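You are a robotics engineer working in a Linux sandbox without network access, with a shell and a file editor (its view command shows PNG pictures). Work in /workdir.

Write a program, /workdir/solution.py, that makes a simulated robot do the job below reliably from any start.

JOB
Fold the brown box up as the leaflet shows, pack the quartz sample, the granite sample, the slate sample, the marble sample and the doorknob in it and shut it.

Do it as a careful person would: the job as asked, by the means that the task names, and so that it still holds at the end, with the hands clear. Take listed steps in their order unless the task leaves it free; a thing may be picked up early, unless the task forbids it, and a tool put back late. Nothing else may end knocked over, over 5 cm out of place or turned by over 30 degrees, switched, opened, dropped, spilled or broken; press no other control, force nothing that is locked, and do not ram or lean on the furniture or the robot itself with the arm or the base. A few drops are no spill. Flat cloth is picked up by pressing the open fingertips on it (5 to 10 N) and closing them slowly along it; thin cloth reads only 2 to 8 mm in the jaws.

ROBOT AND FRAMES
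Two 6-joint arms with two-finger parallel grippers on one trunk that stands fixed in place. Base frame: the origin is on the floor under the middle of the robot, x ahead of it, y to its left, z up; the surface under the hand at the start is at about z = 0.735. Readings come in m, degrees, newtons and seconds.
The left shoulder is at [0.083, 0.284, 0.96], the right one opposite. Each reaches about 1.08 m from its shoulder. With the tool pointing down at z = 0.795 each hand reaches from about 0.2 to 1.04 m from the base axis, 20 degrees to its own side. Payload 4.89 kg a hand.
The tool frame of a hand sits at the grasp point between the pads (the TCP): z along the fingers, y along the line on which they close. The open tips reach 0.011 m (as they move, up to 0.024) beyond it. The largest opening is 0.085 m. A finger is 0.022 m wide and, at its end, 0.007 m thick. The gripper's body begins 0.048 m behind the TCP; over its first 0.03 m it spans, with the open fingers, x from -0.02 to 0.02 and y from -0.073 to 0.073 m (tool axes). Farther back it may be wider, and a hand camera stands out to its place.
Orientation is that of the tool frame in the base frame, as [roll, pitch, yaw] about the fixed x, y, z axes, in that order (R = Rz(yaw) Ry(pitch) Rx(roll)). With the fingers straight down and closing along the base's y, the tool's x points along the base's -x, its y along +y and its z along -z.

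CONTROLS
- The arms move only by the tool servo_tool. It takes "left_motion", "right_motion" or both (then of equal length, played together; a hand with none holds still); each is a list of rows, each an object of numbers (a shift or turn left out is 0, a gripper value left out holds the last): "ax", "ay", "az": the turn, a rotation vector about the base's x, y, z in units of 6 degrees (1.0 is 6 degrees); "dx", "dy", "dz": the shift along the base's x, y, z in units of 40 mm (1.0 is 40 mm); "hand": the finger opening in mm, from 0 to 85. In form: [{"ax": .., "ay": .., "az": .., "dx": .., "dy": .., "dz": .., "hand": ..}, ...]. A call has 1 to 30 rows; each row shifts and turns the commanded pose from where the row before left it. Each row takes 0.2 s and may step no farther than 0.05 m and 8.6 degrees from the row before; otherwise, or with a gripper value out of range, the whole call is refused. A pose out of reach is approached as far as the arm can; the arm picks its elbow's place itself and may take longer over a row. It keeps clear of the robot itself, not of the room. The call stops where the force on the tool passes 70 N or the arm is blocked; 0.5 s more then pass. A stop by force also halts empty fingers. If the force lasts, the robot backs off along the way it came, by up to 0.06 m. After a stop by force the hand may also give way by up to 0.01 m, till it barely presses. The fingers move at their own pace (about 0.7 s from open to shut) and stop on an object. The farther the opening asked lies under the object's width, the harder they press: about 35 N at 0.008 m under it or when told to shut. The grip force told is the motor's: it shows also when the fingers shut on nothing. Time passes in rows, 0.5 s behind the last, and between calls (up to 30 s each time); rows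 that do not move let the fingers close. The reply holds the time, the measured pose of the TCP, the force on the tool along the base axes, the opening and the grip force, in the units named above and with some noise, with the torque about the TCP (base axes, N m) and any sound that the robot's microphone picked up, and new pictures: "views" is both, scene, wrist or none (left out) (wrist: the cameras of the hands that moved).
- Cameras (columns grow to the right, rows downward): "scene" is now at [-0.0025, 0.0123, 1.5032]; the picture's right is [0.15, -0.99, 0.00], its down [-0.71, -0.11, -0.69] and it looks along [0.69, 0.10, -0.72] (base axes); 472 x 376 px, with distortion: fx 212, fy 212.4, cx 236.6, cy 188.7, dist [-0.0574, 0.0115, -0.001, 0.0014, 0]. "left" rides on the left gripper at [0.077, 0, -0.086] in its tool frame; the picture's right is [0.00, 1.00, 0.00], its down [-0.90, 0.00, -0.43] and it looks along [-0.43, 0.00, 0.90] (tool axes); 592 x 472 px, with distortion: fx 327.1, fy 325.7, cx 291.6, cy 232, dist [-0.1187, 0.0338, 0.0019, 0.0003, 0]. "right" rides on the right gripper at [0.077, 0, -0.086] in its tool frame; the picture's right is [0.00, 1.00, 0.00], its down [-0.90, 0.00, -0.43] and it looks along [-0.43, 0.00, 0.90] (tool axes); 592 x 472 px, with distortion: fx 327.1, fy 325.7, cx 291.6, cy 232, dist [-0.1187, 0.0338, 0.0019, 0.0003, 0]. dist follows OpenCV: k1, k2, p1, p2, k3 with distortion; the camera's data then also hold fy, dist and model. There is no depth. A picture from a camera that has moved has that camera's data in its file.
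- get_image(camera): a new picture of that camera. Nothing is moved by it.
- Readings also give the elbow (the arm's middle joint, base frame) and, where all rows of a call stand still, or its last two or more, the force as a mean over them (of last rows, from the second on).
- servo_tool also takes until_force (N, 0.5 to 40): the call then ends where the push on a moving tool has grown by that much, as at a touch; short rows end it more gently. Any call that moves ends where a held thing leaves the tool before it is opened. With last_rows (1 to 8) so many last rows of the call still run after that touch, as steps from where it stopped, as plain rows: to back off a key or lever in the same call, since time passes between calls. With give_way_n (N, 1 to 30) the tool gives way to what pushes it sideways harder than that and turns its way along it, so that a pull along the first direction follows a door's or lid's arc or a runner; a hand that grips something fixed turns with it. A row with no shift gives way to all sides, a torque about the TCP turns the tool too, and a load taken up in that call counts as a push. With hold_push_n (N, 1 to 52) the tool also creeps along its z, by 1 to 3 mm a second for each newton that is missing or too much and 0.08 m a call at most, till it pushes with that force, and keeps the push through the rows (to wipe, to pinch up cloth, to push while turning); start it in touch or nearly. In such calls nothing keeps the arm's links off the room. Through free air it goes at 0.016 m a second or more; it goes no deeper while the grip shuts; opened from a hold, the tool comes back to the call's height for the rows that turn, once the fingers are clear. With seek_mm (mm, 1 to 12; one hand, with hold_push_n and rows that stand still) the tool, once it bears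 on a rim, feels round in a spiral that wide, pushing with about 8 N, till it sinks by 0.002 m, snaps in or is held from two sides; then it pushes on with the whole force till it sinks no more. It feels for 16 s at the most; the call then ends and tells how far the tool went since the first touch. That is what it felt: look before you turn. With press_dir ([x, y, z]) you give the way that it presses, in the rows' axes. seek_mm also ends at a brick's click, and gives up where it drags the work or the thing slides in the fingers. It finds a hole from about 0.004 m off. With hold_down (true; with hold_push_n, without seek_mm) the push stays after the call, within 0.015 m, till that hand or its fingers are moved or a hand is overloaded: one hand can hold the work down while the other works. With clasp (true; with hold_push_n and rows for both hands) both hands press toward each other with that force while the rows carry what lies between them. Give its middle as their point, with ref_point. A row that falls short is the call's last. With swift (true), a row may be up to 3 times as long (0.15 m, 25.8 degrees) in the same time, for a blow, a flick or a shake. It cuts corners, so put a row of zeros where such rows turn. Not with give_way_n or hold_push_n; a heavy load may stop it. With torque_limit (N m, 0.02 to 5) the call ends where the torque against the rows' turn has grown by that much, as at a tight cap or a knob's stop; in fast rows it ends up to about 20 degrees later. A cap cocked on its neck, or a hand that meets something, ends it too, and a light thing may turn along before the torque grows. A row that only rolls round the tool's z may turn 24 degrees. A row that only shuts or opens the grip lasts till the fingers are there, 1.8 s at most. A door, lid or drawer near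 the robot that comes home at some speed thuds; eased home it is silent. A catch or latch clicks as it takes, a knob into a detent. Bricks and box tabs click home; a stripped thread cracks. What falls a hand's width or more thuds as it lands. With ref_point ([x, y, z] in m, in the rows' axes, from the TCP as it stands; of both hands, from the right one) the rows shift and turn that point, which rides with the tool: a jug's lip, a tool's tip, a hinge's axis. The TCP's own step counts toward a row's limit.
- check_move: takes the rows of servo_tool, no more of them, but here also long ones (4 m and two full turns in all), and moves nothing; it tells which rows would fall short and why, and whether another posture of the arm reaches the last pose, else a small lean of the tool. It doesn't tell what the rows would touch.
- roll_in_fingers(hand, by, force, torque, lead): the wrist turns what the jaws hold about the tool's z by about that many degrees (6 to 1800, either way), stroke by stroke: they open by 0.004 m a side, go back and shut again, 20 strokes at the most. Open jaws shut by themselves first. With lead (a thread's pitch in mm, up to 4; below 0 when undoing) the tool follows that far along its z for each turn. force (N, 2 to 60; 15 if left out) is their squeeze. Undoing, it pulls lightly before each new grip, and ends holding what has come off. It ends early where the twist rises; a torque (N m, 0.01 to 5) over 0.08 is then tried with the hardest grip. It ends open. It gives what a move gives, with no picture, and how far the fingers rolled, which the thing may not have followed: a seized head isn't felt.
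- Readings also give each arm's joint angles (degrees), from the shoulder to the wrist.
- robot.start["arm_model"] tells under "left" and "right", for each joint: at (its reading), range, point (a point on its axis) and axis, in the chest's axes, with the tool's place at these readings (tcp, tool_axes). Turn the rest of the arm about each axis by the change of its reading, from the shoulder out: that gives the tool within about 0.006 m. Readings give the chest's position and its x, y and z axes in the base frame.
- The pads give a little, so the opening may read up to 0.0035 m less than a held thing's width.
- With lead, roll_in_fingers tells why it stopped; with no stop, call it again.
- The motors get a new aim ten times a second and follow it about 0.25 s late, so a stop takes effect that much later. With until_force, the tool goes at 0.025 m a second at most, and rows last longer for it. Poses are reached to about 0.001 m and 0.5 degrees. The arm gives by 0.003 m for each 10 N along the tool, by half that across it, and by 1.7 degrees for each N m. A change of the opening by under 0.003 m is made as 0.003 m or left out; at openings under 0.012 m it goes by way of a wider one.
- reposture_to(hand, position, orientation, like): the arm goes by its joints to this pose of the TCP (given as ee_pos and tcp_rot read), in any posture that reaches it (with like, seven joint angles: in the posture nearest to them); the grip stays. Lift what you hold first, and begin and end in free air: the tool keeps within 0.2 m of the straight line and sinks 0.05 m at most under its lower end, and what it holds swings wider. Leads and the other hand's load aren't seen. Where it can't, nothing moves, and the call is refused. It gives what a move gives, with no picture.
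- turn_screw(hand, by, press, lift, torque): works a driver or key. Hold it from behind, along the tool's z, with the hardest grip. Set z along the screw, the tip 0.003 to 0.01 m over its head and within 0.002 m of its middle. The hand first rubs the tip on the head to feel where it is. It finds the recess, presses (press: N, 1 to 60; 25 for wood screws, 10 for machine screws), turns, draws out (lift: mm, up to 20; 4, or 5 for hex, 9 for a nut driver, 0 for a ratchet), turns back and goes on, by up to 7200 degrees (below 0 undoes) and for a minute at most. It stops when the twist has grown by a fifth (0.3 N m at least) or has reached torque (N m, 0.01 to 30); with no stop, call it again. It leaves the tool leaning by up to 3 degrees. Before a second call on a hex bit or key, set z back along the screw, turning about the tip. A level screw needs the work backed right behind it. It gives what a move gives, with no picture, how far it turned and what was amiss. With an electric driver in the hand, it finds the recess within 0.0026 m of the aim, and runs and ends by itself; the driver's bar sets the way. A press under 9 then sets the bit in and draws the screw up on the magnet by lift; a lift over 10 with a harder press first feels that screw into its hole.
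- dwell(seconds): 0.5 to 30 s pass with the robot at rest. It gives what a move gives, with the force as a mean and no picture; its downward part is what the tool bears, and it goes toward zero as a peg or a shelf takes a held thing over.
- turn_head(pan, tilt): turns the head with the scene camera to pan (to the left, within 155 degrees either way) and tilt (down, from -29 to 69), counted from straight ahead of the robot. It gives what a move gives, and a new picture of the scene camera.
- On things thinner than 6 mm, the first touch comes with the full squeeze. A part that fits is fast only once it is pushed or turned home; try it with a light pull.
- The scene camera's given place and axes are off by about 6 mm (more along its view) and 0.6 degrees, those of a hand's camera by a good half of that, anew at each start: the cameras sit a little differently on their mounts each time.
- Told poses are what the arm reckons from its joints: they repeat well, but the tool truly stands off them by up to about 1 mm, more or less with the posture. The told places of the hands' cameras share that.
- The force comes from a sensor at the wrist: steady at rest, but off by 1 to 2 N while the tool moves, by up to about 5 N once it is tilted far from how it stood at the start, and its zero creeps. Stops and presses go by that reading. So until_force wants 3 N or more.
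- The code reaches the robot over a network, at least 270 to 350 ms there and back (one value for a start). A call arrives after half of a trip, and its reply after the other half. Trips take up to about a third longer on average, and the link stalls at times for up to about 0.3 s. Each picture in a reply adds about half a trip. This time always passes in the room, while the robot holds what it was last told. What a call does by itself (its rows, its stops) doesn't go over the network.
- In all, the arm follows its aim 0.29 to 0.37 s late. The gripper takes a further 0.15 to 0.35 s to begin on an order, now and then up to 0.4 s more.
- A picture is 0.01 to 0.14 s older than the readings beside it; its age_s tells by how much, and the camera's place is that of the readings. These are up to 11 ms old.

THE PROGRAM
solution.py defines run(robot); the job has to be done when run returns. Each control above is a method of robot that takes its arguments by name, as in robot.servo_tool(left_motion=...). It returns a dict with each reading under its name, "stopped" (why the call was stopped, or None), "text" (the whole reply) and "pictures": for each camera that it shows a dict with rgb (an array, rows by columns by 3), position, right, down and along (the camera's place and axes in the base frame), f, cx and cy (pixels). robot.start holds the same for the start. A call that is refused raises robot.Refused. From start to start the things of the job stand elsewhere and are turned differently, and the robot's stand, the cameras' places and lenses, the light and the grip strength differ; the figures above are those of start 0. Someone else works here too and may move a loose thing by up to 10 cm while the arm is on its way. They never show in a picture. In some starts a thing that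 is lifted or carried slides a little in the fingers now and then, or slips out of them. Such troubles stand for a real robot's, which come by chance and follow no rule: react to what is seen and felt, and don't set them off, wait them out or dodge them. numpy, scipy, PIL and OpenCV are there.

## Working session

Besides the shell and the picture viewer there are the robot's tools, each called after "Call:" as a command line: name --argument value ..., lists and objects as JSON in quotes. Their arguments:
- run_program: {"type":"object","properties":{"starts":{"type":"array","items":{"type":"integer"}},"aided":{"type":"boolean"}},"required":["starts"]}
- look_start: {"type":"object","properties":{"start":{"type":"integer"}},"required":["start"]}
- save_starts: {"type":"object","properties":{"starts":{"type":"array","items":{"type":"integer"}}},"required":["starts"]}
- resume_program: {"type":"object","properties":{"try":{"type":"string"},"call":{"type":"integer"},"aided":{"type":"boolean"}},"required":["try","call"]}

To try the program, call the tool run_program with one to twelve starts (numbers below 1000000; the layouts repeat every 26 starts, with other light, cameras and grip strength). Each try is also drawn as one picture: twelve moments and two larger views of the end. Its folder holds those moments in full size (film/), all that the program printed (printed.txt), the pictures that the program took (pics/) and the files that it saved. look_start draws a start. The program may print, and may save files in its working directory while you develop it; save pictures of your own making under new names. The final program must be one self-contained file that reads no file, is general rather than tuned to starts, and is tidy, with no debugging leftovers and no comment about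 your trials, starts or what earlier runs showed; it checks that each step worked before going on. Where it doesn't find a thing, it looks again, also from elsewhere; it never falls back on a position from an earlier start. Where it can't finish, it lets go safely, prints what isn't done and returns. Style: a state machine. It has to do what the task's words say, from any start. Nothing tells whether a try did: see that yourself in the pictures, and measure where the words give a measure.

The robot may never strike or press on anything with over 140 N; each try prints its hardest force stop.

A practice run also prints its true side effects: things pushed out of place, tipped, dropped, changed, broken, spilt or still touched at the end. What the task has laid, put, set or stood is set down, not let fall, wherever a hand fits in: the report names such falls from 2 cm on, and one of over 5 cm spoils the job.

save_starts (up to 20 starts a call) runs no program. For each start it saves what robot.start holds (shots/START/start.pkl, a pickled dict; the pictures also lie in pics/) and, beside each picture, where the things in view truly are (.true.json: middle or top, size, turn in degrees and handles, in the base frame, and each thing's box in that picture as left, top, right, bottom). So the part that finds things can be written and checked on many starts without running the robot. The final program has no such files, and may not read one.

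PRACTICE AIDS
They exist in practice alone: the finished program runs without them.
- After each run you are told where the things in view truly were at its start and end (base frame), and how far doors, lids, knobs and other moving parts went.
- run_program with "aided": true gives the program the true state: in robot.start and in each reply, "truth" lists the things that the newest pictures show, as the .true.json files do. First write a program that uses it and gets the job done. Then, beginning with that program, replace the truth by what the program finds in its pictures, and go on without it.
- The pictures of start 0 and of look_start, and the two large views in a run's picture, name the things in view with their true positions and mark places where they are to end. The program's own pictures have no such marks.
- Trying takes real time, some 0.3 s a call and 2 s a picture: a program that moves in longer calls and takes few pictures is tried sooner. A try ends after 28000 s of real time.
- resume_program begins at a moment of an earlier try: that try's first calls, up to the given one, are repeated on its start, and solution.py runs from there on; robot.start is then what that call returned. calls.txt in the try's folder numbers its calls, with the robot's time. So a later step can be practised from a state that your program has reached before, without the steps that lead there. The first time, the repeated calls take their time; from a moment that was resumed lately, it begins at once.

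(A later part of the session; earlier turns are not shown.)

```bash
cd /workdir; mkdir -p dev; cat > dev/summ.py <<'E'
import json,pickle
for s in range(26):
    T={}
    for c in ['scene','right','left']:
        for t in json.load(open(f'shots/{s}/pics/000_{c}.true.json'))['things']:
            T[t['name']]=t
    d=pickle.load(open(f'shots/{s}/start.pkl','rb'))
    b=T['brown box']
    print(s,'box',b['centre'],b['size'],b['yaw'],'in',T['brown box inside']['size'], 'board',[ (k,v['centre'],v['size'],v['yaw']) for k,v in T.items() if 'board' in k])
    print('    ',[(k[:6],v['centre'],v['size'],v['yaw']) for k,v in T.items() if 'box' not in k and 'board' not in k])
    print('    ',[k[10:] for k in T if 'box ' in k], d['left_ee_pos'],d['right_ee_pos'])
E
python3 dev/summ.py
python3 -c "
from PIL import Image
for c,sz in [('scene',(472,376)),('left',(592,472)),('right',(592,472))]:
  for g in range(3):
    W=Image.new('RGB',(sz[0]*3,sz[1]*3))
    for i in range(9):
        s=g*9+i
        if s<26: W.paste(Image.open(f'shots/{s}/pics/000_{c}.png'),((i%3)*sz[0],(i//3)*sz[1]))
    W.save(f'dev/m_{c}{g}.png')
"
```

```text
0 box [0.674, 0.248, 0.736] [0.153, 0.163, 0.003] -3.0 in [0.126, 0.126] board [('blue swatch board', [0.75, -0.057, 0.739], [0.12, 0.23, 0.008], -90.0)]
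     [('quartz', [0.67, -0.091, 0.753], [0.036, 0.056, 0.02], -90.0), ('granit', [0.67, -0.023, 0.753], [0.036, 0.056, 0.02], -90.0), ('slate ', [0.756, -0.091, 0.753], [0.036, 0.056, 0.02], -90.0), ('marble', [0.756, -0.023, 0.753], [0.036, 0.056, 0.02], -90.0), ('doorkn', [0.832, -0.057, 0.754], [0.032, 0.032, 0.022], -90.0)]
     ['inside', 'back wall', 'left back ear', 'lid', 'left lid wing', 'right back ear', 'right lid wing', 'left side', 'lid flap'] [0.6531, 0.3835, 1.0529] [0.6019, -0.1737, 1.0533]
1 box [0.756, 0.144, 0.736] [0.153, 0.163, 0.003] 7.0 in [0.126, 0.126] board [('blue swatch board', [0.796, -0.169, 0.739], [0.12, 0.23, 0.008], -91.0)]
     [('quartz', [0.716, -0.202, 0.753], [0.036, 0.056, 0.02], -91.0), ('granit', [0.716, -0.134, 0.753], [0.036, 0.056, 0.02], -91.0), ('slate ', [0.802, -0.203, 0.753], [0.036, 0.056, 0.02], -91.0), ('marble', [0.802, -0.135, 0.753], [0.036, 0.056, 0.02], -91.0), ('doorkn', [0.878, -0.17, 0.754], [0.032, 0.032, 0.022], -91.0)]
     ['inside', 'left back ear', 'left side', 'left lid wing', 'back wall', 'left front ear', 'lid', 'front wall', 'lid flap'] [0.5209, 0.2068, 1.0461] [0.6137, -0.2631, 1.0639]
2 box [0.729, 0.227, 0.736] [0.153, 0.163, 0.003] 24.0 in [0.126, 0.126] board [('blue swatch board', [0.8, -0.057, 0.739], [0.12, 0.23, 0.008], -90.0)]
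     [('quartz', [0.72, -0.091, 0.753], [0.036, 0.056, 0.02], -90.0), ('granit', [0.72, -0.023, 0.753], [0.036, 0.056, 0.02], -90.0), ('slate ', [0.806, -0.091, 0.753], [0.036, 0.056, 0.02], -90.0), ('marble', [0.806, -0.023, 0.753], [0.036, 0.056, 0.02], -90.0), ('doorkn', [0.882, -0.057, 0.754], [0.032, 0.032, 0.022], -90.0)]
     ['inside', 'left back ear', 'back wall', 'left lid wing', 'lid', 'left side', 'right back ear', 'right lid wing', 'lid flap'] [0.6218, 0.3067, 1.039] [0.6718, -0.22, 0.9832]
3 box [0.744, 0.085, 0.736] [0.153, 0.163, 0.003] -2.0 in [0.126, 0.126] board [('blue swatch board', [0.769, -0.216, 0.739], [0.12, 0.23, 0.008], -90.0)]
     [('quartz', [0.689, -0.25, 0.753], [0.036, 0.056, 0.02], -90.0), ('granit', [0.69, -0.182, 0.753], [0.036, 0.056, 0.02], -90.0), ('slate ', [0.775, -0.25, 0.753], [0.036, 0.056, 0.02], -90.0), ('marble', [0.776, -0.182, 0.753], [0.036, 0.056, 0.02], -90.0), ('doorkn', [0.851, -0.216, 0.754], [0.032, 0.032, 0.022], -90.0)]
     ['inside', 'left side', 'left back ear', 'left front ear', 'back wall', 'front wall', 'left lid wing', 'wall top', 'inner wall'] [0.5515, 0.098, 0.9933] [0.564, -0.2834, 0.9861]
4 box [0.68, 0.141, 0.736] [0.153, 0.163, 0.003] -2.0 in [0.126, 0.126] board [('blue swatch board', [0.733, -0.158, 0.739], [0.12, 0.23, 0.008], -88.0)]
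     [('quartz', [0.654, -0.195, 0.753], [0.036, 0.056, 0.02], -88.0), ('granit', [0.651, -0.127, 0.753], [0.036, 0.056, 0.02], -88.0), ('slate ', [0.74, -0.192, 0.753], [0.036, 0.056, 0.02], -88.0), ('marble', [0.737, -0.124, 0.753], [0.036, 0.056, 0.02], -88.0), ('doorkn', [0.814, -0.155, 0.754], [0.032, 0.032, 0.022], -88.0)]
     ['inside', 'left side', 'left front ear', 'left back ear', 'front wall', 'wall top', 'back wall', 'inner wall', 'left lid wing'] [0.5451, 0.1305, 1.0593] [0.5725, -0.294, 1.0233]
5 box [0.794, 0.19, 0.738] [0.153, 0.163, 0.003] -8.0 in [0.126, 0.126] board [('blue swatch board', [0.8, -0.107, 0.739], [0.12, 0.23, 0.008], -90.0)]
     [('quartz', [0.72, -0.141, 0.753], [0.036, 0.056, 0.02], -90.0), ('granit', [0.72, -0.073, 0.753], [0.036, 0.056, 0.02], -90.0), ('slate ', [0.806, -0.141, 0.753], [0.036, 0.056, 0.02], -90.0), ('marble', [0.806, -0.073, 0.753], [0.036, 0.056, 0.02], -90.0), ('doorkn', [0.882, -0.107, 0.754], [0.032, 0.032, 0.022], -90.0)]
     ['inside', 'left side', 'left front ear', 'left back ear', 'front wall', 'wall top', 'inner wall', 'back wall', 'left lid wing'] [0.564, 0.1955, 1.0573] [0.7049, -0.3511, 1.01]
6 box [0.751, 0.173, 0.738] [0.153, 0.163, 0.003] -10.0 in [0.126, 0.126] board [('blue swatch board', [0.747, -0.111, 0.739], [0.12, 0.23, 0.008], -92.0)]
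     [('quartz', [0.665, -0.141, 0.753], [0.036, 0.056, 0.02], -92.0), ('granit', [0.668, -0.073, 0.753], [0.036, 0.056, 0.02], -92.0), ('slate ', [0.751, -0.145, 0.753], [0.036, 0.056, 0.02], -92.0), ('marble', [0.754, -0.077, 0.753], [0.036, 0.056, 0.02], -92.0), ('doorkn', [0.829, -0.114, 0.754], [0.032, 0.032, 0.022], -92.0)]
     ['inside', 'left back ear', 'left lid wing', 'back wall', 'lid', 'left side', 'lid flap', 'right back ear', 'right lid wing'] [0.6798, 0.3249, 1.0385] [0.5197, -0.2114, 0.9906]
7 box [0.711, 0.074, 0.736] [0.153, 0.163, 0.003] 6.0 in [0.126, 0.126] board []
     [('quartz', [0.72, -0.241, 0.753], [0.036, 0.056, 0.02], -90.0), ('granit', [0.72, -0.173, 0.753], [0.036, 0.056, 0.02], -90.0), ('slate ', [0.806, -0.241, 0.753], [0.036, 0.056, 0.02], -90.0), ('marble', [0.806, -0.173, 0.753], [0.036, 0.056, 0.02], -90.0), ('doorkn', [0.882, -0.207, 0.754], [0.032, 0.032, 0.022], -90.0)]
     ['inside', 'left side', 'left back ear', 'back wall', 'left front ear', 'left lid wing', 'front wall', 'lid', 'wall top', 'inner wall'] [0.5508, 0.1051, 0.9853] [0.5868, -0.323, 1.0068]
8 box [0.785, 0.161, 0.736] [0.153, 0.163, 0.003] -3.0 in [0.126, 0.126] board [('blue swatch board', [0.8, -0.107, 0.739], [0.12, 0.23, 0.008], -90.0)]
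     [('quartz', [0.72, -0.141, 0.753], [0.036, 0.056, 0.02], -90.0), ('granit', [0.72, -0.073, 0.753], [0.036, 0.056, 0.02], -90.0), ('slate ', [0.806, -0.141, 0.753], [0.036, 0.056, 0.02], -90.0), ('marble', [0.806, -0.073, 0.753], [0.036, 0.056, 0.02], -90.0), ('doorkn', [0.882, -0.107, 0.754], [0.032, 0.032, 0.022], -90.0)]
     ['inside', 'left side', 'left back ear', 'left front ear', 'back wall', 'left lid wing', 'front wall', 'inner wall', 'wall top'] [0.5879, 0.1892, 1.0723] [0.6254, -0.2389, 1.0425]
9 box [0.772, 0.068, 0.736] [0.153, 0.163, 0.003] -6.0 in [0.126, 0.126] board []
     [('quartz', [0.705, -0.248, 0.753], [0.036, 0.056, 0.02], -86.0), ('granit', [0.701, -0.181, 0.753], [0.036, 0.056, 0.02], -86.0), ('slate ', [0.791, -0.243, 0.753], [0.036, 0.056, 0.02], -86.0), ('marble', [0.786, -0.175, 0.753], [0.036, 0.056, 0.02], -86.0), ('doorkn', [0.864, -0.204, 0.754], [0.032, 0.032, 0.022], -86.0)]
     ['inside', 'left back ear', 'left lid wing', 'back wall', 'lid', 'left side', 'lid flap', 'right lid wing', 'right back ear', 'right side'] [0.6891, 0.2306, 0.9855] [0.6051, -0.4102, 1.0315]
10 box [0.869, 0.236, 0.738] [0.153, 0.163, 0.003] -5.0 in [0.126, 0.126] board [('blue swatch board', [0.85, -0.057, 0.739], [0.12, 0.23, 0.008], -90.0)]
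     [('quartz', [0.77, -0.091, 0.753], [0.036, 0.056, 0.02], -90.0), ('granit', [0.77, -0.023, 0.753], [0.036, 0.056, 0.02], -90.0), ('slate ', [0.856, -0.091, 0.753], [0.036, 0.056, 0.02], -90.0), ('marble', [0.856, -0.023, 0.753], [0.036, 0.056, 0.02], -90.0), ('doorkn', [0.932, -0.057, 0.754], [0.032, 0.032, 0.022], -90.0)]
     ['inside', 'left side', 'left back ear', 'left front ear', 'left lid wing', 'back wall', 'front wall', 'wall top', 'inner wall'] [0.5825, 0.2635, 1.0096] [0.5231, -0.2016, 1.0018]
11 box [0.783, 0.152, 0.736] [0.153, 0.163, 0.003] 6.0 in [0.126, 0.126] board []
     [('quartz', [0.761, -0.198, 0.753], [0.036, 0.056, 0.02], -89.0), ('granit', [0.76, -0.13, 0.753], [0.036, 0.056, 0.02], -89.0), ('slate ', [0.847, -0.197, 0.753], [0.036, 0.056, 0.02], -89.0), ('marble', [0.846, -0.129, 0.753], [0.036, 0.056, 0.02], -89.0), ('doorkn', [0.923, -0.162, 0.754], [0.032, 0.032, 0.022], -89.0)]
     ['inside', 'left back ear', 'left lid wing', 'back wall', 'lid', 'left side', 'lid flap', 'right lid wing', 'right back ear', 'right side'] [0.6954, 0.2901, 1.0456] [0.5953, -0.2508, 1.061]
12 box [0.737, 0.175, 0.736] [0.153, 0.163, 0.003] 16.0 in [0.126, 0.126] board []
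     [('quartz', [0.652, -0.204, 0.753], [0.036, 0.056, 0.02], -83.0), ('granit', [0.644, -0.136, 0.753], [0.036, 0.056, 0.02], -83.0), ('slate ', [0.738, -0.194, 0.753], [0.036, 0.056, 0.02], -83.0), ('marble', [0.73, -0.127, 0.753], [0.036, 0.056, 0.02], -83.0), ('doorkn', [0.809, -0.152, 0.754], [0.032, 0.032, 0.022], -83.0)]
     ['inside', 'left side', 'left back ear', 'back wall', 'right side', 'right back ear', 'left lid wing', 'lid', 'front wall', 'left front ear'] [0.6733, 0.2094, 0.9824] [0.612, -0.392, 1.0754]
13 box [0.831, 0.189, 0.736] [0.153, 0.163, 0.003] 16.0 in [0.126, 0.126] board [('blue swatch board', [0.85, -0.157, 0.739], [0.12, 0.23, 0.008], -90.0)]
     [('quartz', [0.77, -0.191, 0.753], [0.036, 0.056, 0.02], -90.0), ('granit', [0.77, -0.123, 0.753], [0.036, 0.056, 0.02], -90.0), ('slate ', [0.856, -0.191, 0.753], [0.036, 0.056, 0.02], -90.0), ('marble', [0.856, -0.123, 0.753], [0.036, 0.056, 0.02], -90.0), ('doorkn', [0.932, -0.157, 0.754], [0.032, 0.032, 0.022], -90.0)]
     ['inside', 'left side', 'left back ear', 'left front ear', 'left lid wing', 'back wall', 'front wall', 'lid', 'wall top'] [0.5395, 0.1514, 1.0187] [0.512, -0.229, 1.026]
14 box [0.827, 0.178, 0.736] [0.153, 0.163, 0.003] -8.0 in [0.126, 0.126] board []
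     [('quartz', [0.813, -0.15, 0.753], [0.036, 0.056, 0.02], -90.0), ('granit', [0.813, -0.082, 0.753], [0.036, 0.056, 0.02], -90.0), ('slate ', [0.899, -0.15, 0.753], [0.036, 0.056, 0.02], -90.0), ('marble', [0.899, -0.082, 0.753], [0.036, 0.056, 0.02], -90.0), ('doorkn', [0.975, -0.117, 0.754], [0.032, 0.032, 0.022], -90.0)]
     ['inside', 'left side', 'left front ear', 'left back ear', 'front wall', 'wall top', 'left lid wing', 'inner wall', 'back wall', 'lid'] [0.564, 0.1839, 0.9696] [0.5212, -0.2064, 1.0741]
15 box [0.793, 0.068, 0.736] [0.153, 0.163, 0.003] 8.0 in [0.126, 0.126] board [('blue swatch board', [0.811, -0.211, 0.739], [0.12, 0.23, 0.008], -85.0)]
     [('quartz', [0.734, -0.252, 0.753], [0.036, 0.056, 0.02], -85.0), ('granit', [0.728, -0.184, 0.753], [0.036, 0.056, 0.02], -85.0), ('slate ', [0.82, -0.244, 0.753], [0.036, 0.056, 0.02], -85.0), ('marble', [0.814, -0.176, 0.753], [0.036, 0.056, 0.02], -85.0), ('doorkn', [0.893, -0.204, 0.754], [0.032, 0.032, 0.022], -85.0)]
     ['inside', 'left back ear', 'left side', 'left lid wing', 'back wall', 'left front ear', 'lid', 'front wall', 'wall top'] [0.6201, 0.1075, 1.0488] [0.6221, -0.4392, 1.0008]
16 box [0.775, 0.124, 0.736] [0.153, 0.163, 0.003] -14.0 in [0.126, 0.126] board []
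     [('quartz', [0.77, -0.191, 0.753], [0.036, 0.056, 0.02], -90.0), ('granit', [0.77, -0.123, 0.753], [0.036, 0.056, 0.02], -90.0), ('slate ', [0.856, -0.191, 0.753], [0.036, 0.056, 0.02], -90.0), ('marble', [0.856, -0.123, 0.753], [0.036, 0.056, 0.02], -90.0), ('doorkn', [0.932, -0.157, 0.754], [0.032, 0.032, 0.022], -90.0)]
     ['inside', 'left side', 'left front ear', 'left back ear', 'front wall', 'wall top', 'inner wall', 'back wall', 'left lid wing', 'right side'] [0.5802, 0.1245, 1.0398] [0.5405, -0.2749, 1.0175]
17 box [0.777, 0.189, 0.738] [0.153, 0.163, 0.003] -19.0 in [0.126, 0.126] board [('blue swatch board', [0.795, -0.122, 0.739], [0.12, 0.23, 0.008], -86.0)]
     [('quartz', [0.718, -0.161, 0.753], [0.036, 0.056, 0.02], -86.0), ('granit', [0.713, -0.093, 0.753], [0.036, 0.056, 0.02], -86.0), ('slate ', [0.804, -0.155, 0.753], [0.036, 0.056, 0.02], -86.0), ('marble', [0.799, -0.088, 0.753], [0.036, 0.056, 0.02], -86.0), ('doorkn', [0.877, -0.116, 0.754], [0.032, 0.032, 0.022], -86.0)]
     ['inside', 'left side', 'left front ear', 'left back ear', 'front wall', 'back wall', 'wall top', 'inner wall', 'left lid wing'] [0.6329, 0.2321, 1.0726] [0.6385, -0.253, 1.0464]
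18 box [0.815, 0.201, 0.736] [0.153, 0.163, 0.003] 32.0 in [0.126, 0.126] board [('blue swatch board', [0.822, -0.107, 0.739], [0.12, 0.23, 0.008], -91.0)]
     [('quartz', [0.742, -0.141, 0.753], [0.036, 0.056, 0.02], -91.0), ('granit', [0.742, -0.073, 0.753], [0.036, 0.056, 0.02], -91.0), ('slate ', [0.828, -0.142, 0.753], [0.036, 0.056, 0.02], -91.0), ('marble', [0.828, -0.074, 0.753], [0.036, 0.056, 0.02], -91.0), ('doorkn', [0.904, -0.108, 0.754], [0.032, 0.032, 0.022], -91.0)]
     ['inside', 'left lid wing', 'left back ear', 'lid', 'back wall', 'lid flap', 'right lid wing', 'left side', 'right back ear'] [0.6782, 0.3086, 1.0415] [0.7206, -0.2913, 0.9718]
19 box [0.776, 0.3, 0.736] [0.153, 0.163, 0.003] -1.0 in [0.126, 0.126] board []
     [('quartz', [0.766, -0.052, 0.753], [0.036, 0.056, 0.02], -88.0), ('granit', [0.763, 0.016, 0.753], [0.036, 0.056, 0.02], -88.0), ('slate ', [0.852, -0.049, 0.753], [0.036, 0.056, 0.02], -88.0), ('marble', [0.849, 0.019, 0.753], [0.036, 0.056, 0.02], -88.0), ('doorkn', [0.927, -0.013, 0.754], [0.032, 0.032, 0.022], -88.0)]
     ['inside', 'left side', 'left front ear', 'left back ear', 'front wall', 'back wall', 'wall top', 'inner wall', 'left lid wing', 'right side'] [0.5994, 0.294, 1.0117] [0.5363, -0.1627, 1.0317]
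20 box [0.786, 0.23, 0.736] [0.153, 0.163, 0.003] -5.0 in [0.126, 0.126] board [('blue swatch board', [0.833, -0.12, 0.739], [0.12, 0.23, 0.008], -88.0)]
     [('quartz', [0.755, -0.157, 0.753], [0.036, 0.056, 0.02], -88.0), ('granit', [0.752, -0.089, 0.753], [0.036, 0.056, 0.02], -88.0), ('slate ', [0.841, -0.154, 0.753], [0.036, 0.056, 0.02], -88.0), ('marble', [0.838, -0.086, 0.753], [0.036, 0.056, 0.02], -88.0), ('doorkn', [0.915, -0.117, 0.754], [0.032, 0.032, 0.022], -88.0)]
     ['inside', 'left side', 'left front ear', 'left back ear', 'front wall', 'wall top', 'back wall', 'inner wall', 'left lid wing'] [0.6112, 0.2268, 1.0378] [0.6506, -0.3622, 0.9801]
21 box [0.855, 0.173, 0.736] [0.153, 0.163, 0.003] 5.0 in [0.126, 0.126] board [('blue swatch board', [0.884, -0.12, 0.739], [0.12, 0.23, 0.008], -84.0)]
     [('quartz', [0.808, -0.163, 0.753], [0.036, 0.056, 0.02], -84.0), ('granit', [0.801, -0.096, 0.753], [0.036, 0.056, 0.02], -84.0), ('slate ', [0.894, -0.154, 0.753], [0.036, 0.056, 0.02], -84.0), ('marble', [0.886, -0.086, 0.753], [0.036, 0.056, 0.02], -84.0), ('doorkn', [0.965, -0.111, 0.754], [0.032, 0.032, 0.022], -84.0)]
     ['inside', 'left lid wing', 'left back ear', 'lid', 'back wall', 'left side', 'lid flap', 'right lid wing', 'right back ear'] [0.6769, 0.3389, 1.0256] [0.6818, -0.2298, 1.0136]
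22 box [0.815, 0.239, 0.738] [0.153, 0.163, 0.003] -11.0 in [0.126, 0.126] board []
     [('quartz', [0.715, -0.111, 0.753], [0.036, 0.056, 0.02], -84.0), ('granit', [0.708, -0.044, 0.753], [0.036, 0.056, 0.02], -84.0), ('slate ', [0.801, -0.102, 0.753], [0.036, 0.056, 0.02], -84.0), ('marble', [0.794, -0.034, 0.753], [0.036, 0.056, 0.02], -84.0), ('doorkn', [0.873, -0.06, 0.754], [0.032, 0.032, 0.022], -84.0)]
     ['inside', 'left side', 'left back ear', 'left front ear', 'left lid wing', 'back wall', 'front wall', 'lid', 'wall top', 'inner wall'] [0.6328, 0.3205, 0.9816] [0.6219, -0.3059, 1.0256]
23 box [0.797, 0.237, 0.736] [0.153, 0.163, 0.003] 9.0 in [0.126, 0.126] board [('blue swatch board', [0.821, -0.065, 0.739], [0.12, 0.23, 0.008], -83.0)]
     [('quartz', [0.746, -0.109, 0.753], [0.036, 0.056, 0.02], -83.0), ('granit', [0.738, -0.041, 0.753], [0.036, 0.056, 0.02], -83.0), ('slate ', [0.831, -0.098, 0.753], [0.036, 0.056, 0.02], -83.0), ('marble', [0.823, -0.031, 0.753], [0.036, 0.056, 0.02], -83.0), ('doorkn', [0.902, -0.056, 0.754], [0.032, 0.032, 0.022], -83.0)]
     ['inside', 'left side', 'left front ear', 'left back ear', 'front wall', 'back wall', 'left lid wing', 'wall top', 'inner wall'] [0.5865, 0.1976, 0.9964] [0.6045, -0.241, 1.0165]
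24 box [0.698, 0.205, 0.737] [0.153, 0.163, 0.003] -31.0 in [0.126, 0.126] board [('blue swatch board', [0.721, -0.126, 0.739], [0.12, 0.23, 0.008], -82.0)]
     [('quartz', [0.647, -0.171, 0.753], [0.036, 0.056, 0.02], -82.0), ('granit', [0.637, -0.104, 0.753], [0.036, 0.056, 0.02], -82.0), ('slate ', [0.732, -0.159, 0.753], [0.036, 0.056, 0.02], -82.0), ('marble', [0.722, -0.091, 0.753], [0.036, 0.056, 0.02], -82.0), ('doorkn', [0.802, -0.114, 0.754], [0.032, 0.032, 0.022], -82.0)]
     ['inside', 'left front ear', 'left side', 'front wall', 'wall top', 'inner wall', 'left back ear', 'back wall', 'right front ear'] [0.5128, 0.2259, 1.0288] [0.6669, -0.3279, 0.9763]
25 box [0.818, 0.257, 0.736] [0.153, 0.163, 0.003] -2.0 in [0.126, 0.126] board []
     [('quartz', [0.77, -0.091, 0.753], [0.036, 0.056, 0.02], -90.0), ('granit', [0.77, -0.023, 0.753], [0.036, 0.056, 0.02], -90.0), ('slate ', [0.856, -0.091, 0.753], [0.036, 0.056, 0.02], -90.0), ('marble', [0.856, -0.023, 0.753], [0.036, 0.056, 0.02], -90.0), ('doorkn', [0.932, -0.057, 0.754], [0.032, 0.032, 0.022], -90.0)]
     ['inside', 'left back ear', 'left lid wing', 'left side', 'back wall', 'lid', 'lid flap', 'left front ear', 'right back ear', 'right lid wing'] [0.6739, 0.3893, 1.0574] [0.5787, -0.2557, 1.0095]
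```

View /workdir/dev/m_scene0.png

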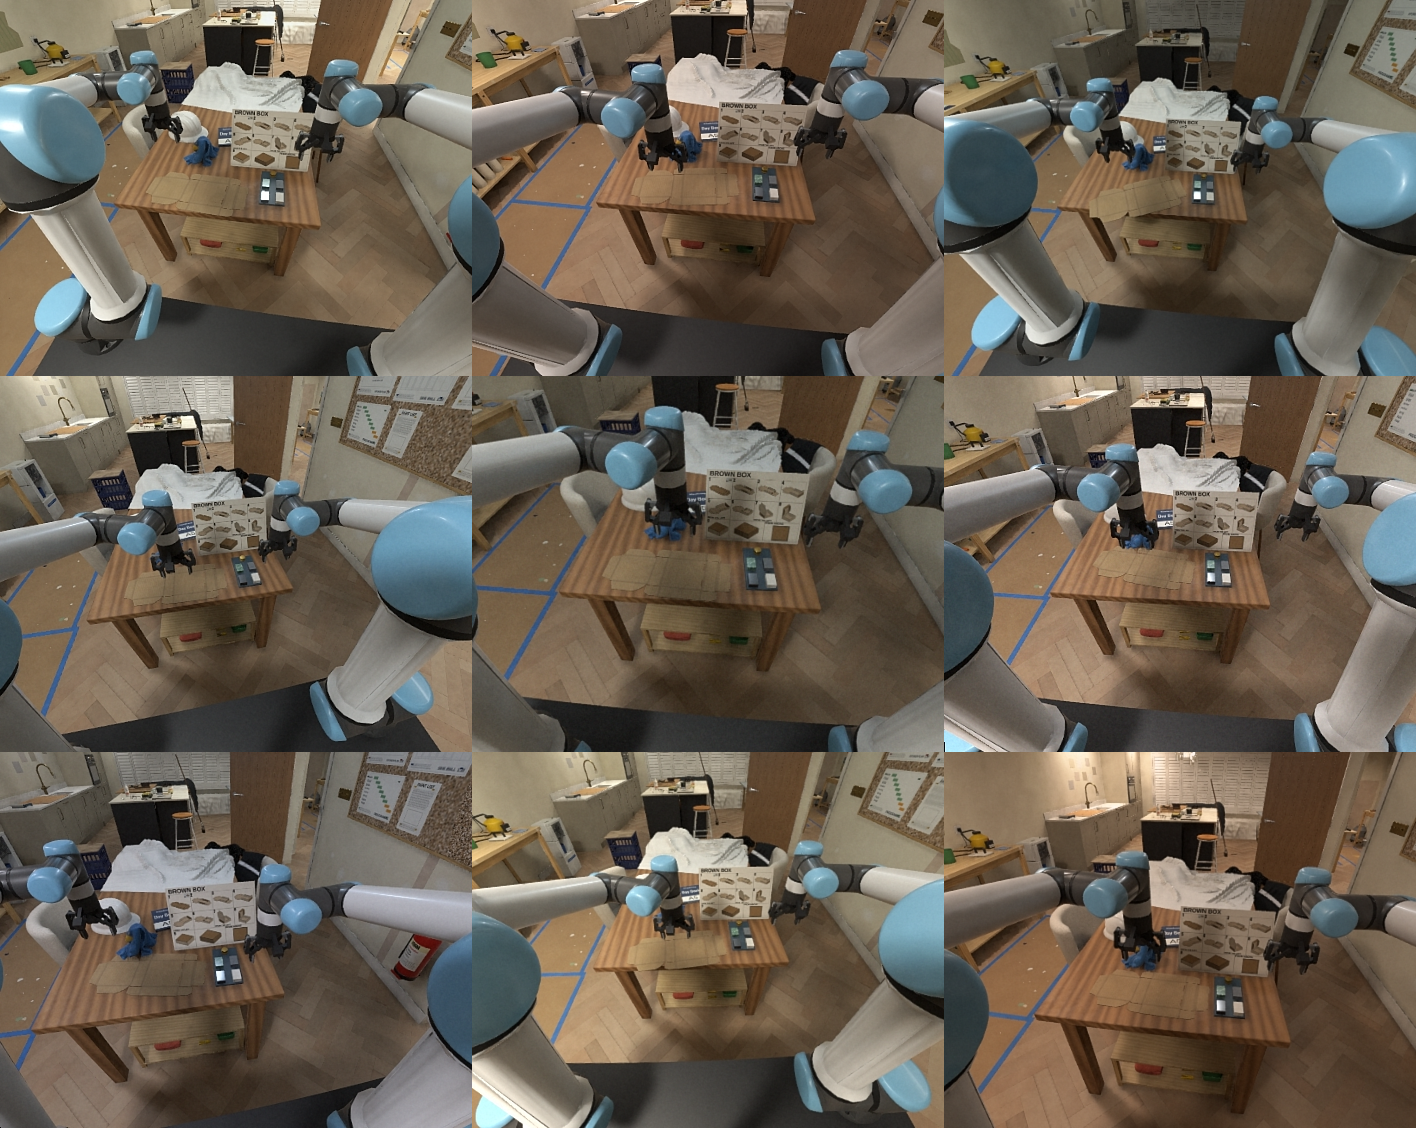

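View /workdir/dev/m_left0.png

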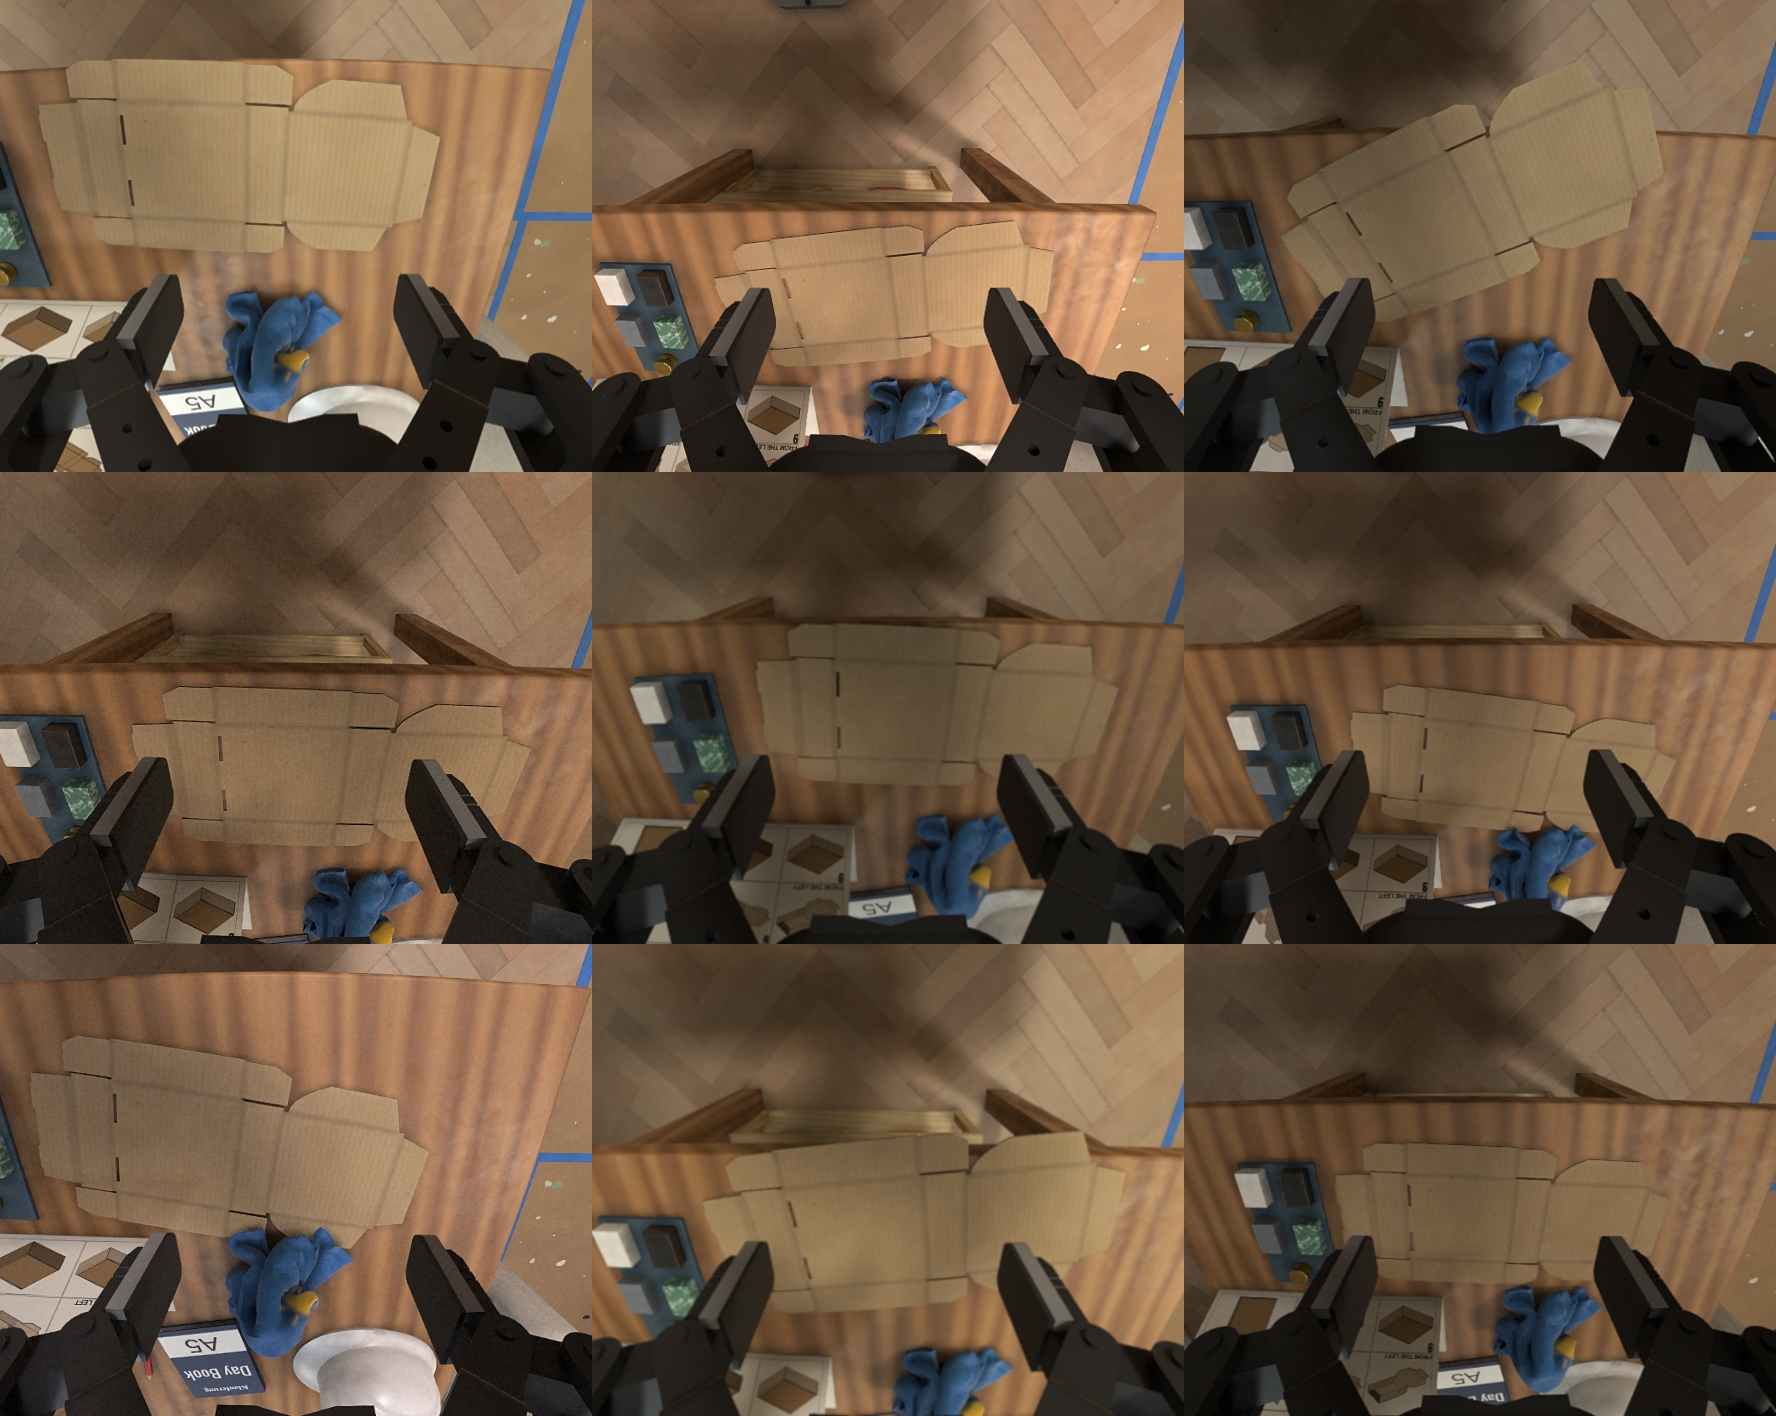

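```bash
cd /workdir; cat > dev/lib0.py <<'E'
import numpy as np, time, json, pickle
from scipy.spatial.transform import Rotation as Rot
from PIL import Image
def Rm(rpy): return Rot.from_euler('xyz',rpy,degrees=True).as_matrix()
def frame(z,y):
    z=np.array(z,float); z/=np.linalg.norm(z); y=np.array(y,float); y-=z*(y@z); y/=np.linalg.norm(y)
    return np.column_stack([np.cross(y,z),y,z])
class B:
    def __init__(s,robot):
        s.r=robot; s.last=robot.start
        s.cmd={h:(np.array(s.last[h+'_ee_pos']),Rm(s.last[h+'_tcp_rot'])) for h in ('left','right')}
    def go(s,h,p,R=None,hand=None,step=0.04,views=None,**k):
        p0,R0=s.cmd[h]; p=np.array(p,float); R=R0 if R is None else R
        rv=Rot.from_matrix(R@R0.T).as_rotvec(degrees=True)
        n=int(max(1,np.ceil(np.linalg.norm(p-p0)/step),np.ceil(np.linalg.norm(rv)/8)))
        d=(p-p0)/n/0.04; a=rv/n/6
        row=dict(dx=d[0],dy=d[1],dz=d[2],ax=a[0],ay=a[1],az=a[2])
        if hand is not None: row['hand']=hand
        while n>0:
            m=min(n,30); n-=m
            kw={h+'_motion':[row]*m}; kw.update(k)
            if views and n==0: kw['views']=views
            s.last=s.r.servo_tool(**kw)
        s.cmd[h]=(p,R)
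        print(h,np.round(p,4),s.last[h+'_ee_pos'],s.last[h+'_tcp_rot'],s.last[h+'_ft_force'],s.last['stopped'])
        return s.last
E
cat dev/lib0.py > solution.py; cat >> solution.py <<'E'
def run(robot):
    b=B(robot)
    for t in robot.start['truth']: print(t)
    # camera upright: tool x up
    R=frame([1,0,-0.35],[0,-1,0])
    R1=frame([0,0,-1],[0,1,0])
    b.go('right',[0.70,-0.02,1.0],frame([0.6,0,-0.8],[0,1,0]),views='wrist')
    b.go('right',[0.76,0.02,0.95],frame([0.6,0,-0.8],[0,1,0]),views='wrist')
    b.go('right',[0.80,-0.05,0.98],frame([0.6,0,-0.8],[0,1,0]),views='wrist')
    b.go('right',[0.80,0.08,0.98],frame([0.6,0,-0.8],[0,1,0]),views='wrist')
    print(b.last['text'])
E
```

```text
(no output)
```

Call:
run_program --starts '[0]' --aided true

```text
start 0: the program ran to its end; ended at 8 s after 4 calls; force stops 0; side effects: none; picture: runs/004_start0/film.png
truly, at the start (base frame, m): brown box middle [0.674, 0.248, 0.736], turned -3.0 degrees; quartz sample middle [0.67, -0.091, 0.753], turned -90.0 degrees; brown box inside top [0.674, 0.25, 0.738], turned -3.0 degrees; granite sample middle [0.67, -0.023, 0.753], turned -90.0 degrees; slate sample middle [0.756, -0.091, 0.753], turned -90.0 degrees; marble sample middle [0.756, -0.023, 0.753], turned -90.0 degrees; doorknob middle [0.832, -0.057, 0.754], turned -90.0 degrees; brown box back wall middle [0.68, 0.354, 0.736], turned to -0.0 degrees (shut 90.0, open 0.0); brown box left back ear middle [0.58, 0.359, 0.736], turned to 0.0 degrees (shut 90.0, open 0.0); brown box lid middle [0.687, 0.454, 0.736], turned to 0.0 degrees (shut 90.0, open 0.0); brown box left lid wing middle [0.596, 0.463, 0.736], turned to 0.0 degrees (shut 90.0, open 0.0); brown box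 right back ear middle [0.781, 0.347, 0.736], turned to 0.0 degrees (shut 90.0, open 0.0); brown box right lid wing middle [0.777, 0.452, 0.736], turned to 0.0 degrees (shut 90.0, open 0.0); brown box left side middle [0.574, 0.254, 0.736], turned to -0.0 degrees (shut 90.0, open 0.0); brown box lid flap middle [0.692, 0.55, 0.736], turned to 0.0 degrees (shut 90.0, open 0.0); blue swatch board middle [0.75, -0.057, 0.739], turned -90.0 degrees
truly, at the end (base frame, m): brown box middle [0.674, 0.248, 0.736], turned -3.0 degrees; quartz sample middle [0.67, -0.091, 0.753], turned -90.0 degrees; brown box inside top [0.674, 0.25, 0.738], turned -3.0 degrees; granite sample middle [0.67, -0.023, 0.753], turned -90.0 degrees; slate sample middle [0.756, -0.091, 0.753], turned -90.0 degrees; marble sample middle [0.756, -0.023, 0.753], turned -90.0 degrees; doorknob middle [0.832, -0.057, 0.754], turned -90.0 degrees; sample box leaflet middle [0.97, -0.032, 0.877], turned -90.0 degrees; brown box right front ear middle [0.768, 0.135, 0.736], turned to -0.0 degrees (shut 90.0, open 0.0); brown box inner wall middle [0.664, 0.088, 0.736], turned to 0.0 degrees (shut 90.0, open 0.0); brown box wall top middle [0.666, 0.115, 0.736], turned to -0.0 degrees (shut 90.0, open 0.0); blue swatch board middle [0.75, -0.057, 0.739], turned -90.0 degrees; brown box front wall middle [0.668, 0.143, 0.736], turned to -0.0 degrees (shut 90.0, open 0.0); brown box right side middle [0.775, 0.242, 0.736], turned to -0.0 degrees (shut 90.0, open 0.0); brown box back wall middle [0.68, 0.354, 0.736], turned to -0.0 degrees (shut 90.0, open 0.0); brown box left back ear middle [0.58, 0.359, 0.736], turned to 0.0 degrees (shut 90.0, open 0.0)
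truly, parts that move: brown box back wall turns from 90 (shut) to 0 (open) degrees: -0 at the start, -0 to -0 on the way, -0 at the end; brown box left back ear turns from 90 (shut) to 0 (open) degrees: 0 at the start, 0 to 0 on the way, 0 at the end; brown box lid turns from 90 (shut) to 0 (open) degrees: 0 at the start, 0 to 0 on the way, 0 at the end; brown box left lid wing turns from 90 (shut) to 0 (open) degrees: 0 at the start, 0 to 0 on the way, 0 at the end; brown box right back ear turns from 90 (shut) to 0 (open) degrees: 0 at the start, 0 to 0 on the way, 0 at the end; brown box right lid wing turns from 90 (shut) to 0 (open) degrees: 0 at the start, 0 to 0 on the way, 0 at the end; brown box left side turns from 90 (shut) to 0 (open) degrees: -0 at the start, -0 to -0 on the way, -0 at the end; brown box lid flap turns from 90 (shut) to 0 (open) degrees: 0 at the start, 0 to 0 on the way, 0 at the end
.454, 0.736], 'moves': 'turns', 'axis': [1.0, -0.06, 0.0], 'pivot': [0.682, 0.378, 0.736], 'now': 0.0, 'shut_open': [90.0, 0.0]}
{'name': 'brown box left lid wing', 'centre': [0.596, 0.463, 0.736], 'handles': [[0.584, 0.475, 0.736]], 'moves': 'turns', 'axis': [0.06, 1.0, 0.0], 'pivot': [0.615, 0.459, 0.736], 'now': 0.0, 'shut_open': [90.0, 0.0]}
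{'name': 'brown box right back ear', 'centre': [0.781, 0.347, 0.736], 'handles': [[0.778, 0.368, 0.736]], 'moves': 'turns', 'axis': [1.0, -0.06, 0.0], 'pivot': [0.78, 0.32, 0.736], 'now': 0.0, 'shut_open': [90.0, 0.0]}
{'name': 'brown box right lid wing', 'centre': [0.777, 0.452, 0.736], 'handles': [[0.791, 0.462, 0.736]], 'moves': 'turns', 'axis': [-0.06, -1.0, 0.0], 'pivot': [0.758, 0.45, 0.736], 'now': 0.0, 'shut_open': [90.0, 0.0]}
{'name': 'brown box left side', 'centre': [0.574, 0.254, 0.736], 'moves': 'turns', 'axis': [0.06, 1.0, 0.0], 'pivot': [0.598, 0.253, 0.736], 'now': -0.0, 'shut_open': [90.0, 0.0]}
{'name': 'brown box lid flap', 'centre': [0.692, 0.55, 0.736], 'handles': [[0.693, 0.562, 0.736]], 'moves': 'turns', 'axis': [1.0, -0.06, 0.0], 'pivot': [0.691, 0.53, 0.736], 'now': 0.0, 'shut_open': [90.0, 0.0]}
{'name': 'blue swatch board', 'centre': [0.75, -0.057, 0.739], 'size': [0.12, 0.23, 0.008], 'yaw': -90.0, 'tilt': 0, 'foot_top_z': [0.735, 0.743]}
right [ 0.7  -0.02  1.  ] [0.6999, -0.02, 0.9994] [180.0, 36.6, -179.9] [-0.8, -0.1, 0.8] None
right [0.76 0.02 0.95] [0.76, 0.02, 0.9494] [-179.9, 36.8, -179.8] [-0.2, 0.2, 2.3] None
right [ 0.8  -0.05  0.98] [0.8, -0.0499, 0.9795] [-180.0, 36.8, -179.9] [-0.8, 0.1, 1.2] None
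right [0.8  0.08 0.98] [0.799, 0.08, 0.9795] [-179.8, 36.8, -179.8] [-0.5, -0.4, 0.8] None
clock: 7.7
left_ee_pos: [0.6529, 0.3838, 1.053]
left_tcp_rot: [-180.0, 0.0, -180.0]
left_ft_force: [-0.1, -0.2, 0.1]
left_wrist_torque: [0.03, -0.02, 0.0]
left_opening: 0.0851
left_gripper_force: 0.1
left_joint angles: [-9.5, 12.9, 0.0, 88.8, 101.6, 90.0, -9.6]
left_elbow: [0.1549, 0.4291, 1.3738]
right_ee_pos: [0.799, 0.08, 0.9795]
right_tcp_rot: [-179.8, 36.8, -179.8]
right_ft_force: [-0.5, -0.4, 0.8]
right_wrist_torque: [0.04, 0.01, 0.03]
right_opening: 0.0851
right_gripper_force: 0.0
right_joint angles: [30.2, 47.1, 0.0, 62.3, 142.2, 107.6, 24.8]
right_elbow: [0.3261, -0.2569, 1.2489]
right joints allow a turn about the tool's z of: [150.0, -200.0]
chest position: [-0.0, 0.0, 0.9601]
chest axes: [[1.0, 0.0001, 0.0], [-0.0001, 1.0, -0.0001], [0.0, 0.0001, 1.0]]
head pan, tilt: [8.4, 46.1]
```

```bash
cd /workdir; ls -R runs/004_start0; cat runs/004_start0/calls.txt | cut -c1-300; python3 -c "
from PIL import Image
import glob
fs=sorted(glob.glob('runs/004_start0/pics/*right.png'))[-4:]
W=Image.new('RGB',(592*2,472*2))
for i,f in enumerate(fs): W.paste(Image.open(f).rotate(180),((i%2)*592,(i//2)*472))
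W=W.resize((1776,1416),Image.LANCZOS)
W.save('dev/t.png')
"
```

```text
runs/004_start0:
calls.txt
film
film.png
pics
printed.txt
solution.py

runs/004_start0/film:
00_0s.png
01_0s.png
02_0s.png
03_6s.png
04_6s.png
05_6s.png
06_6s.png
07_6s.png
08_6s.png
09_8s.png
10_8s.png
11_8s.png

runs/004_start0/pics:
000_left.json
000_left.png
000_right.json
000_right.png
000_scene.json
000_scene.png
001_right.json
001_right.png
002_right.json
002_right.png
003_right.json
003_right.png
005_right.json
005_right.png
1 2.0 s servo_tool
2 3.9 s servo_tool
3 5.7 s servo_tool
4 7.7 s servo_tool
```

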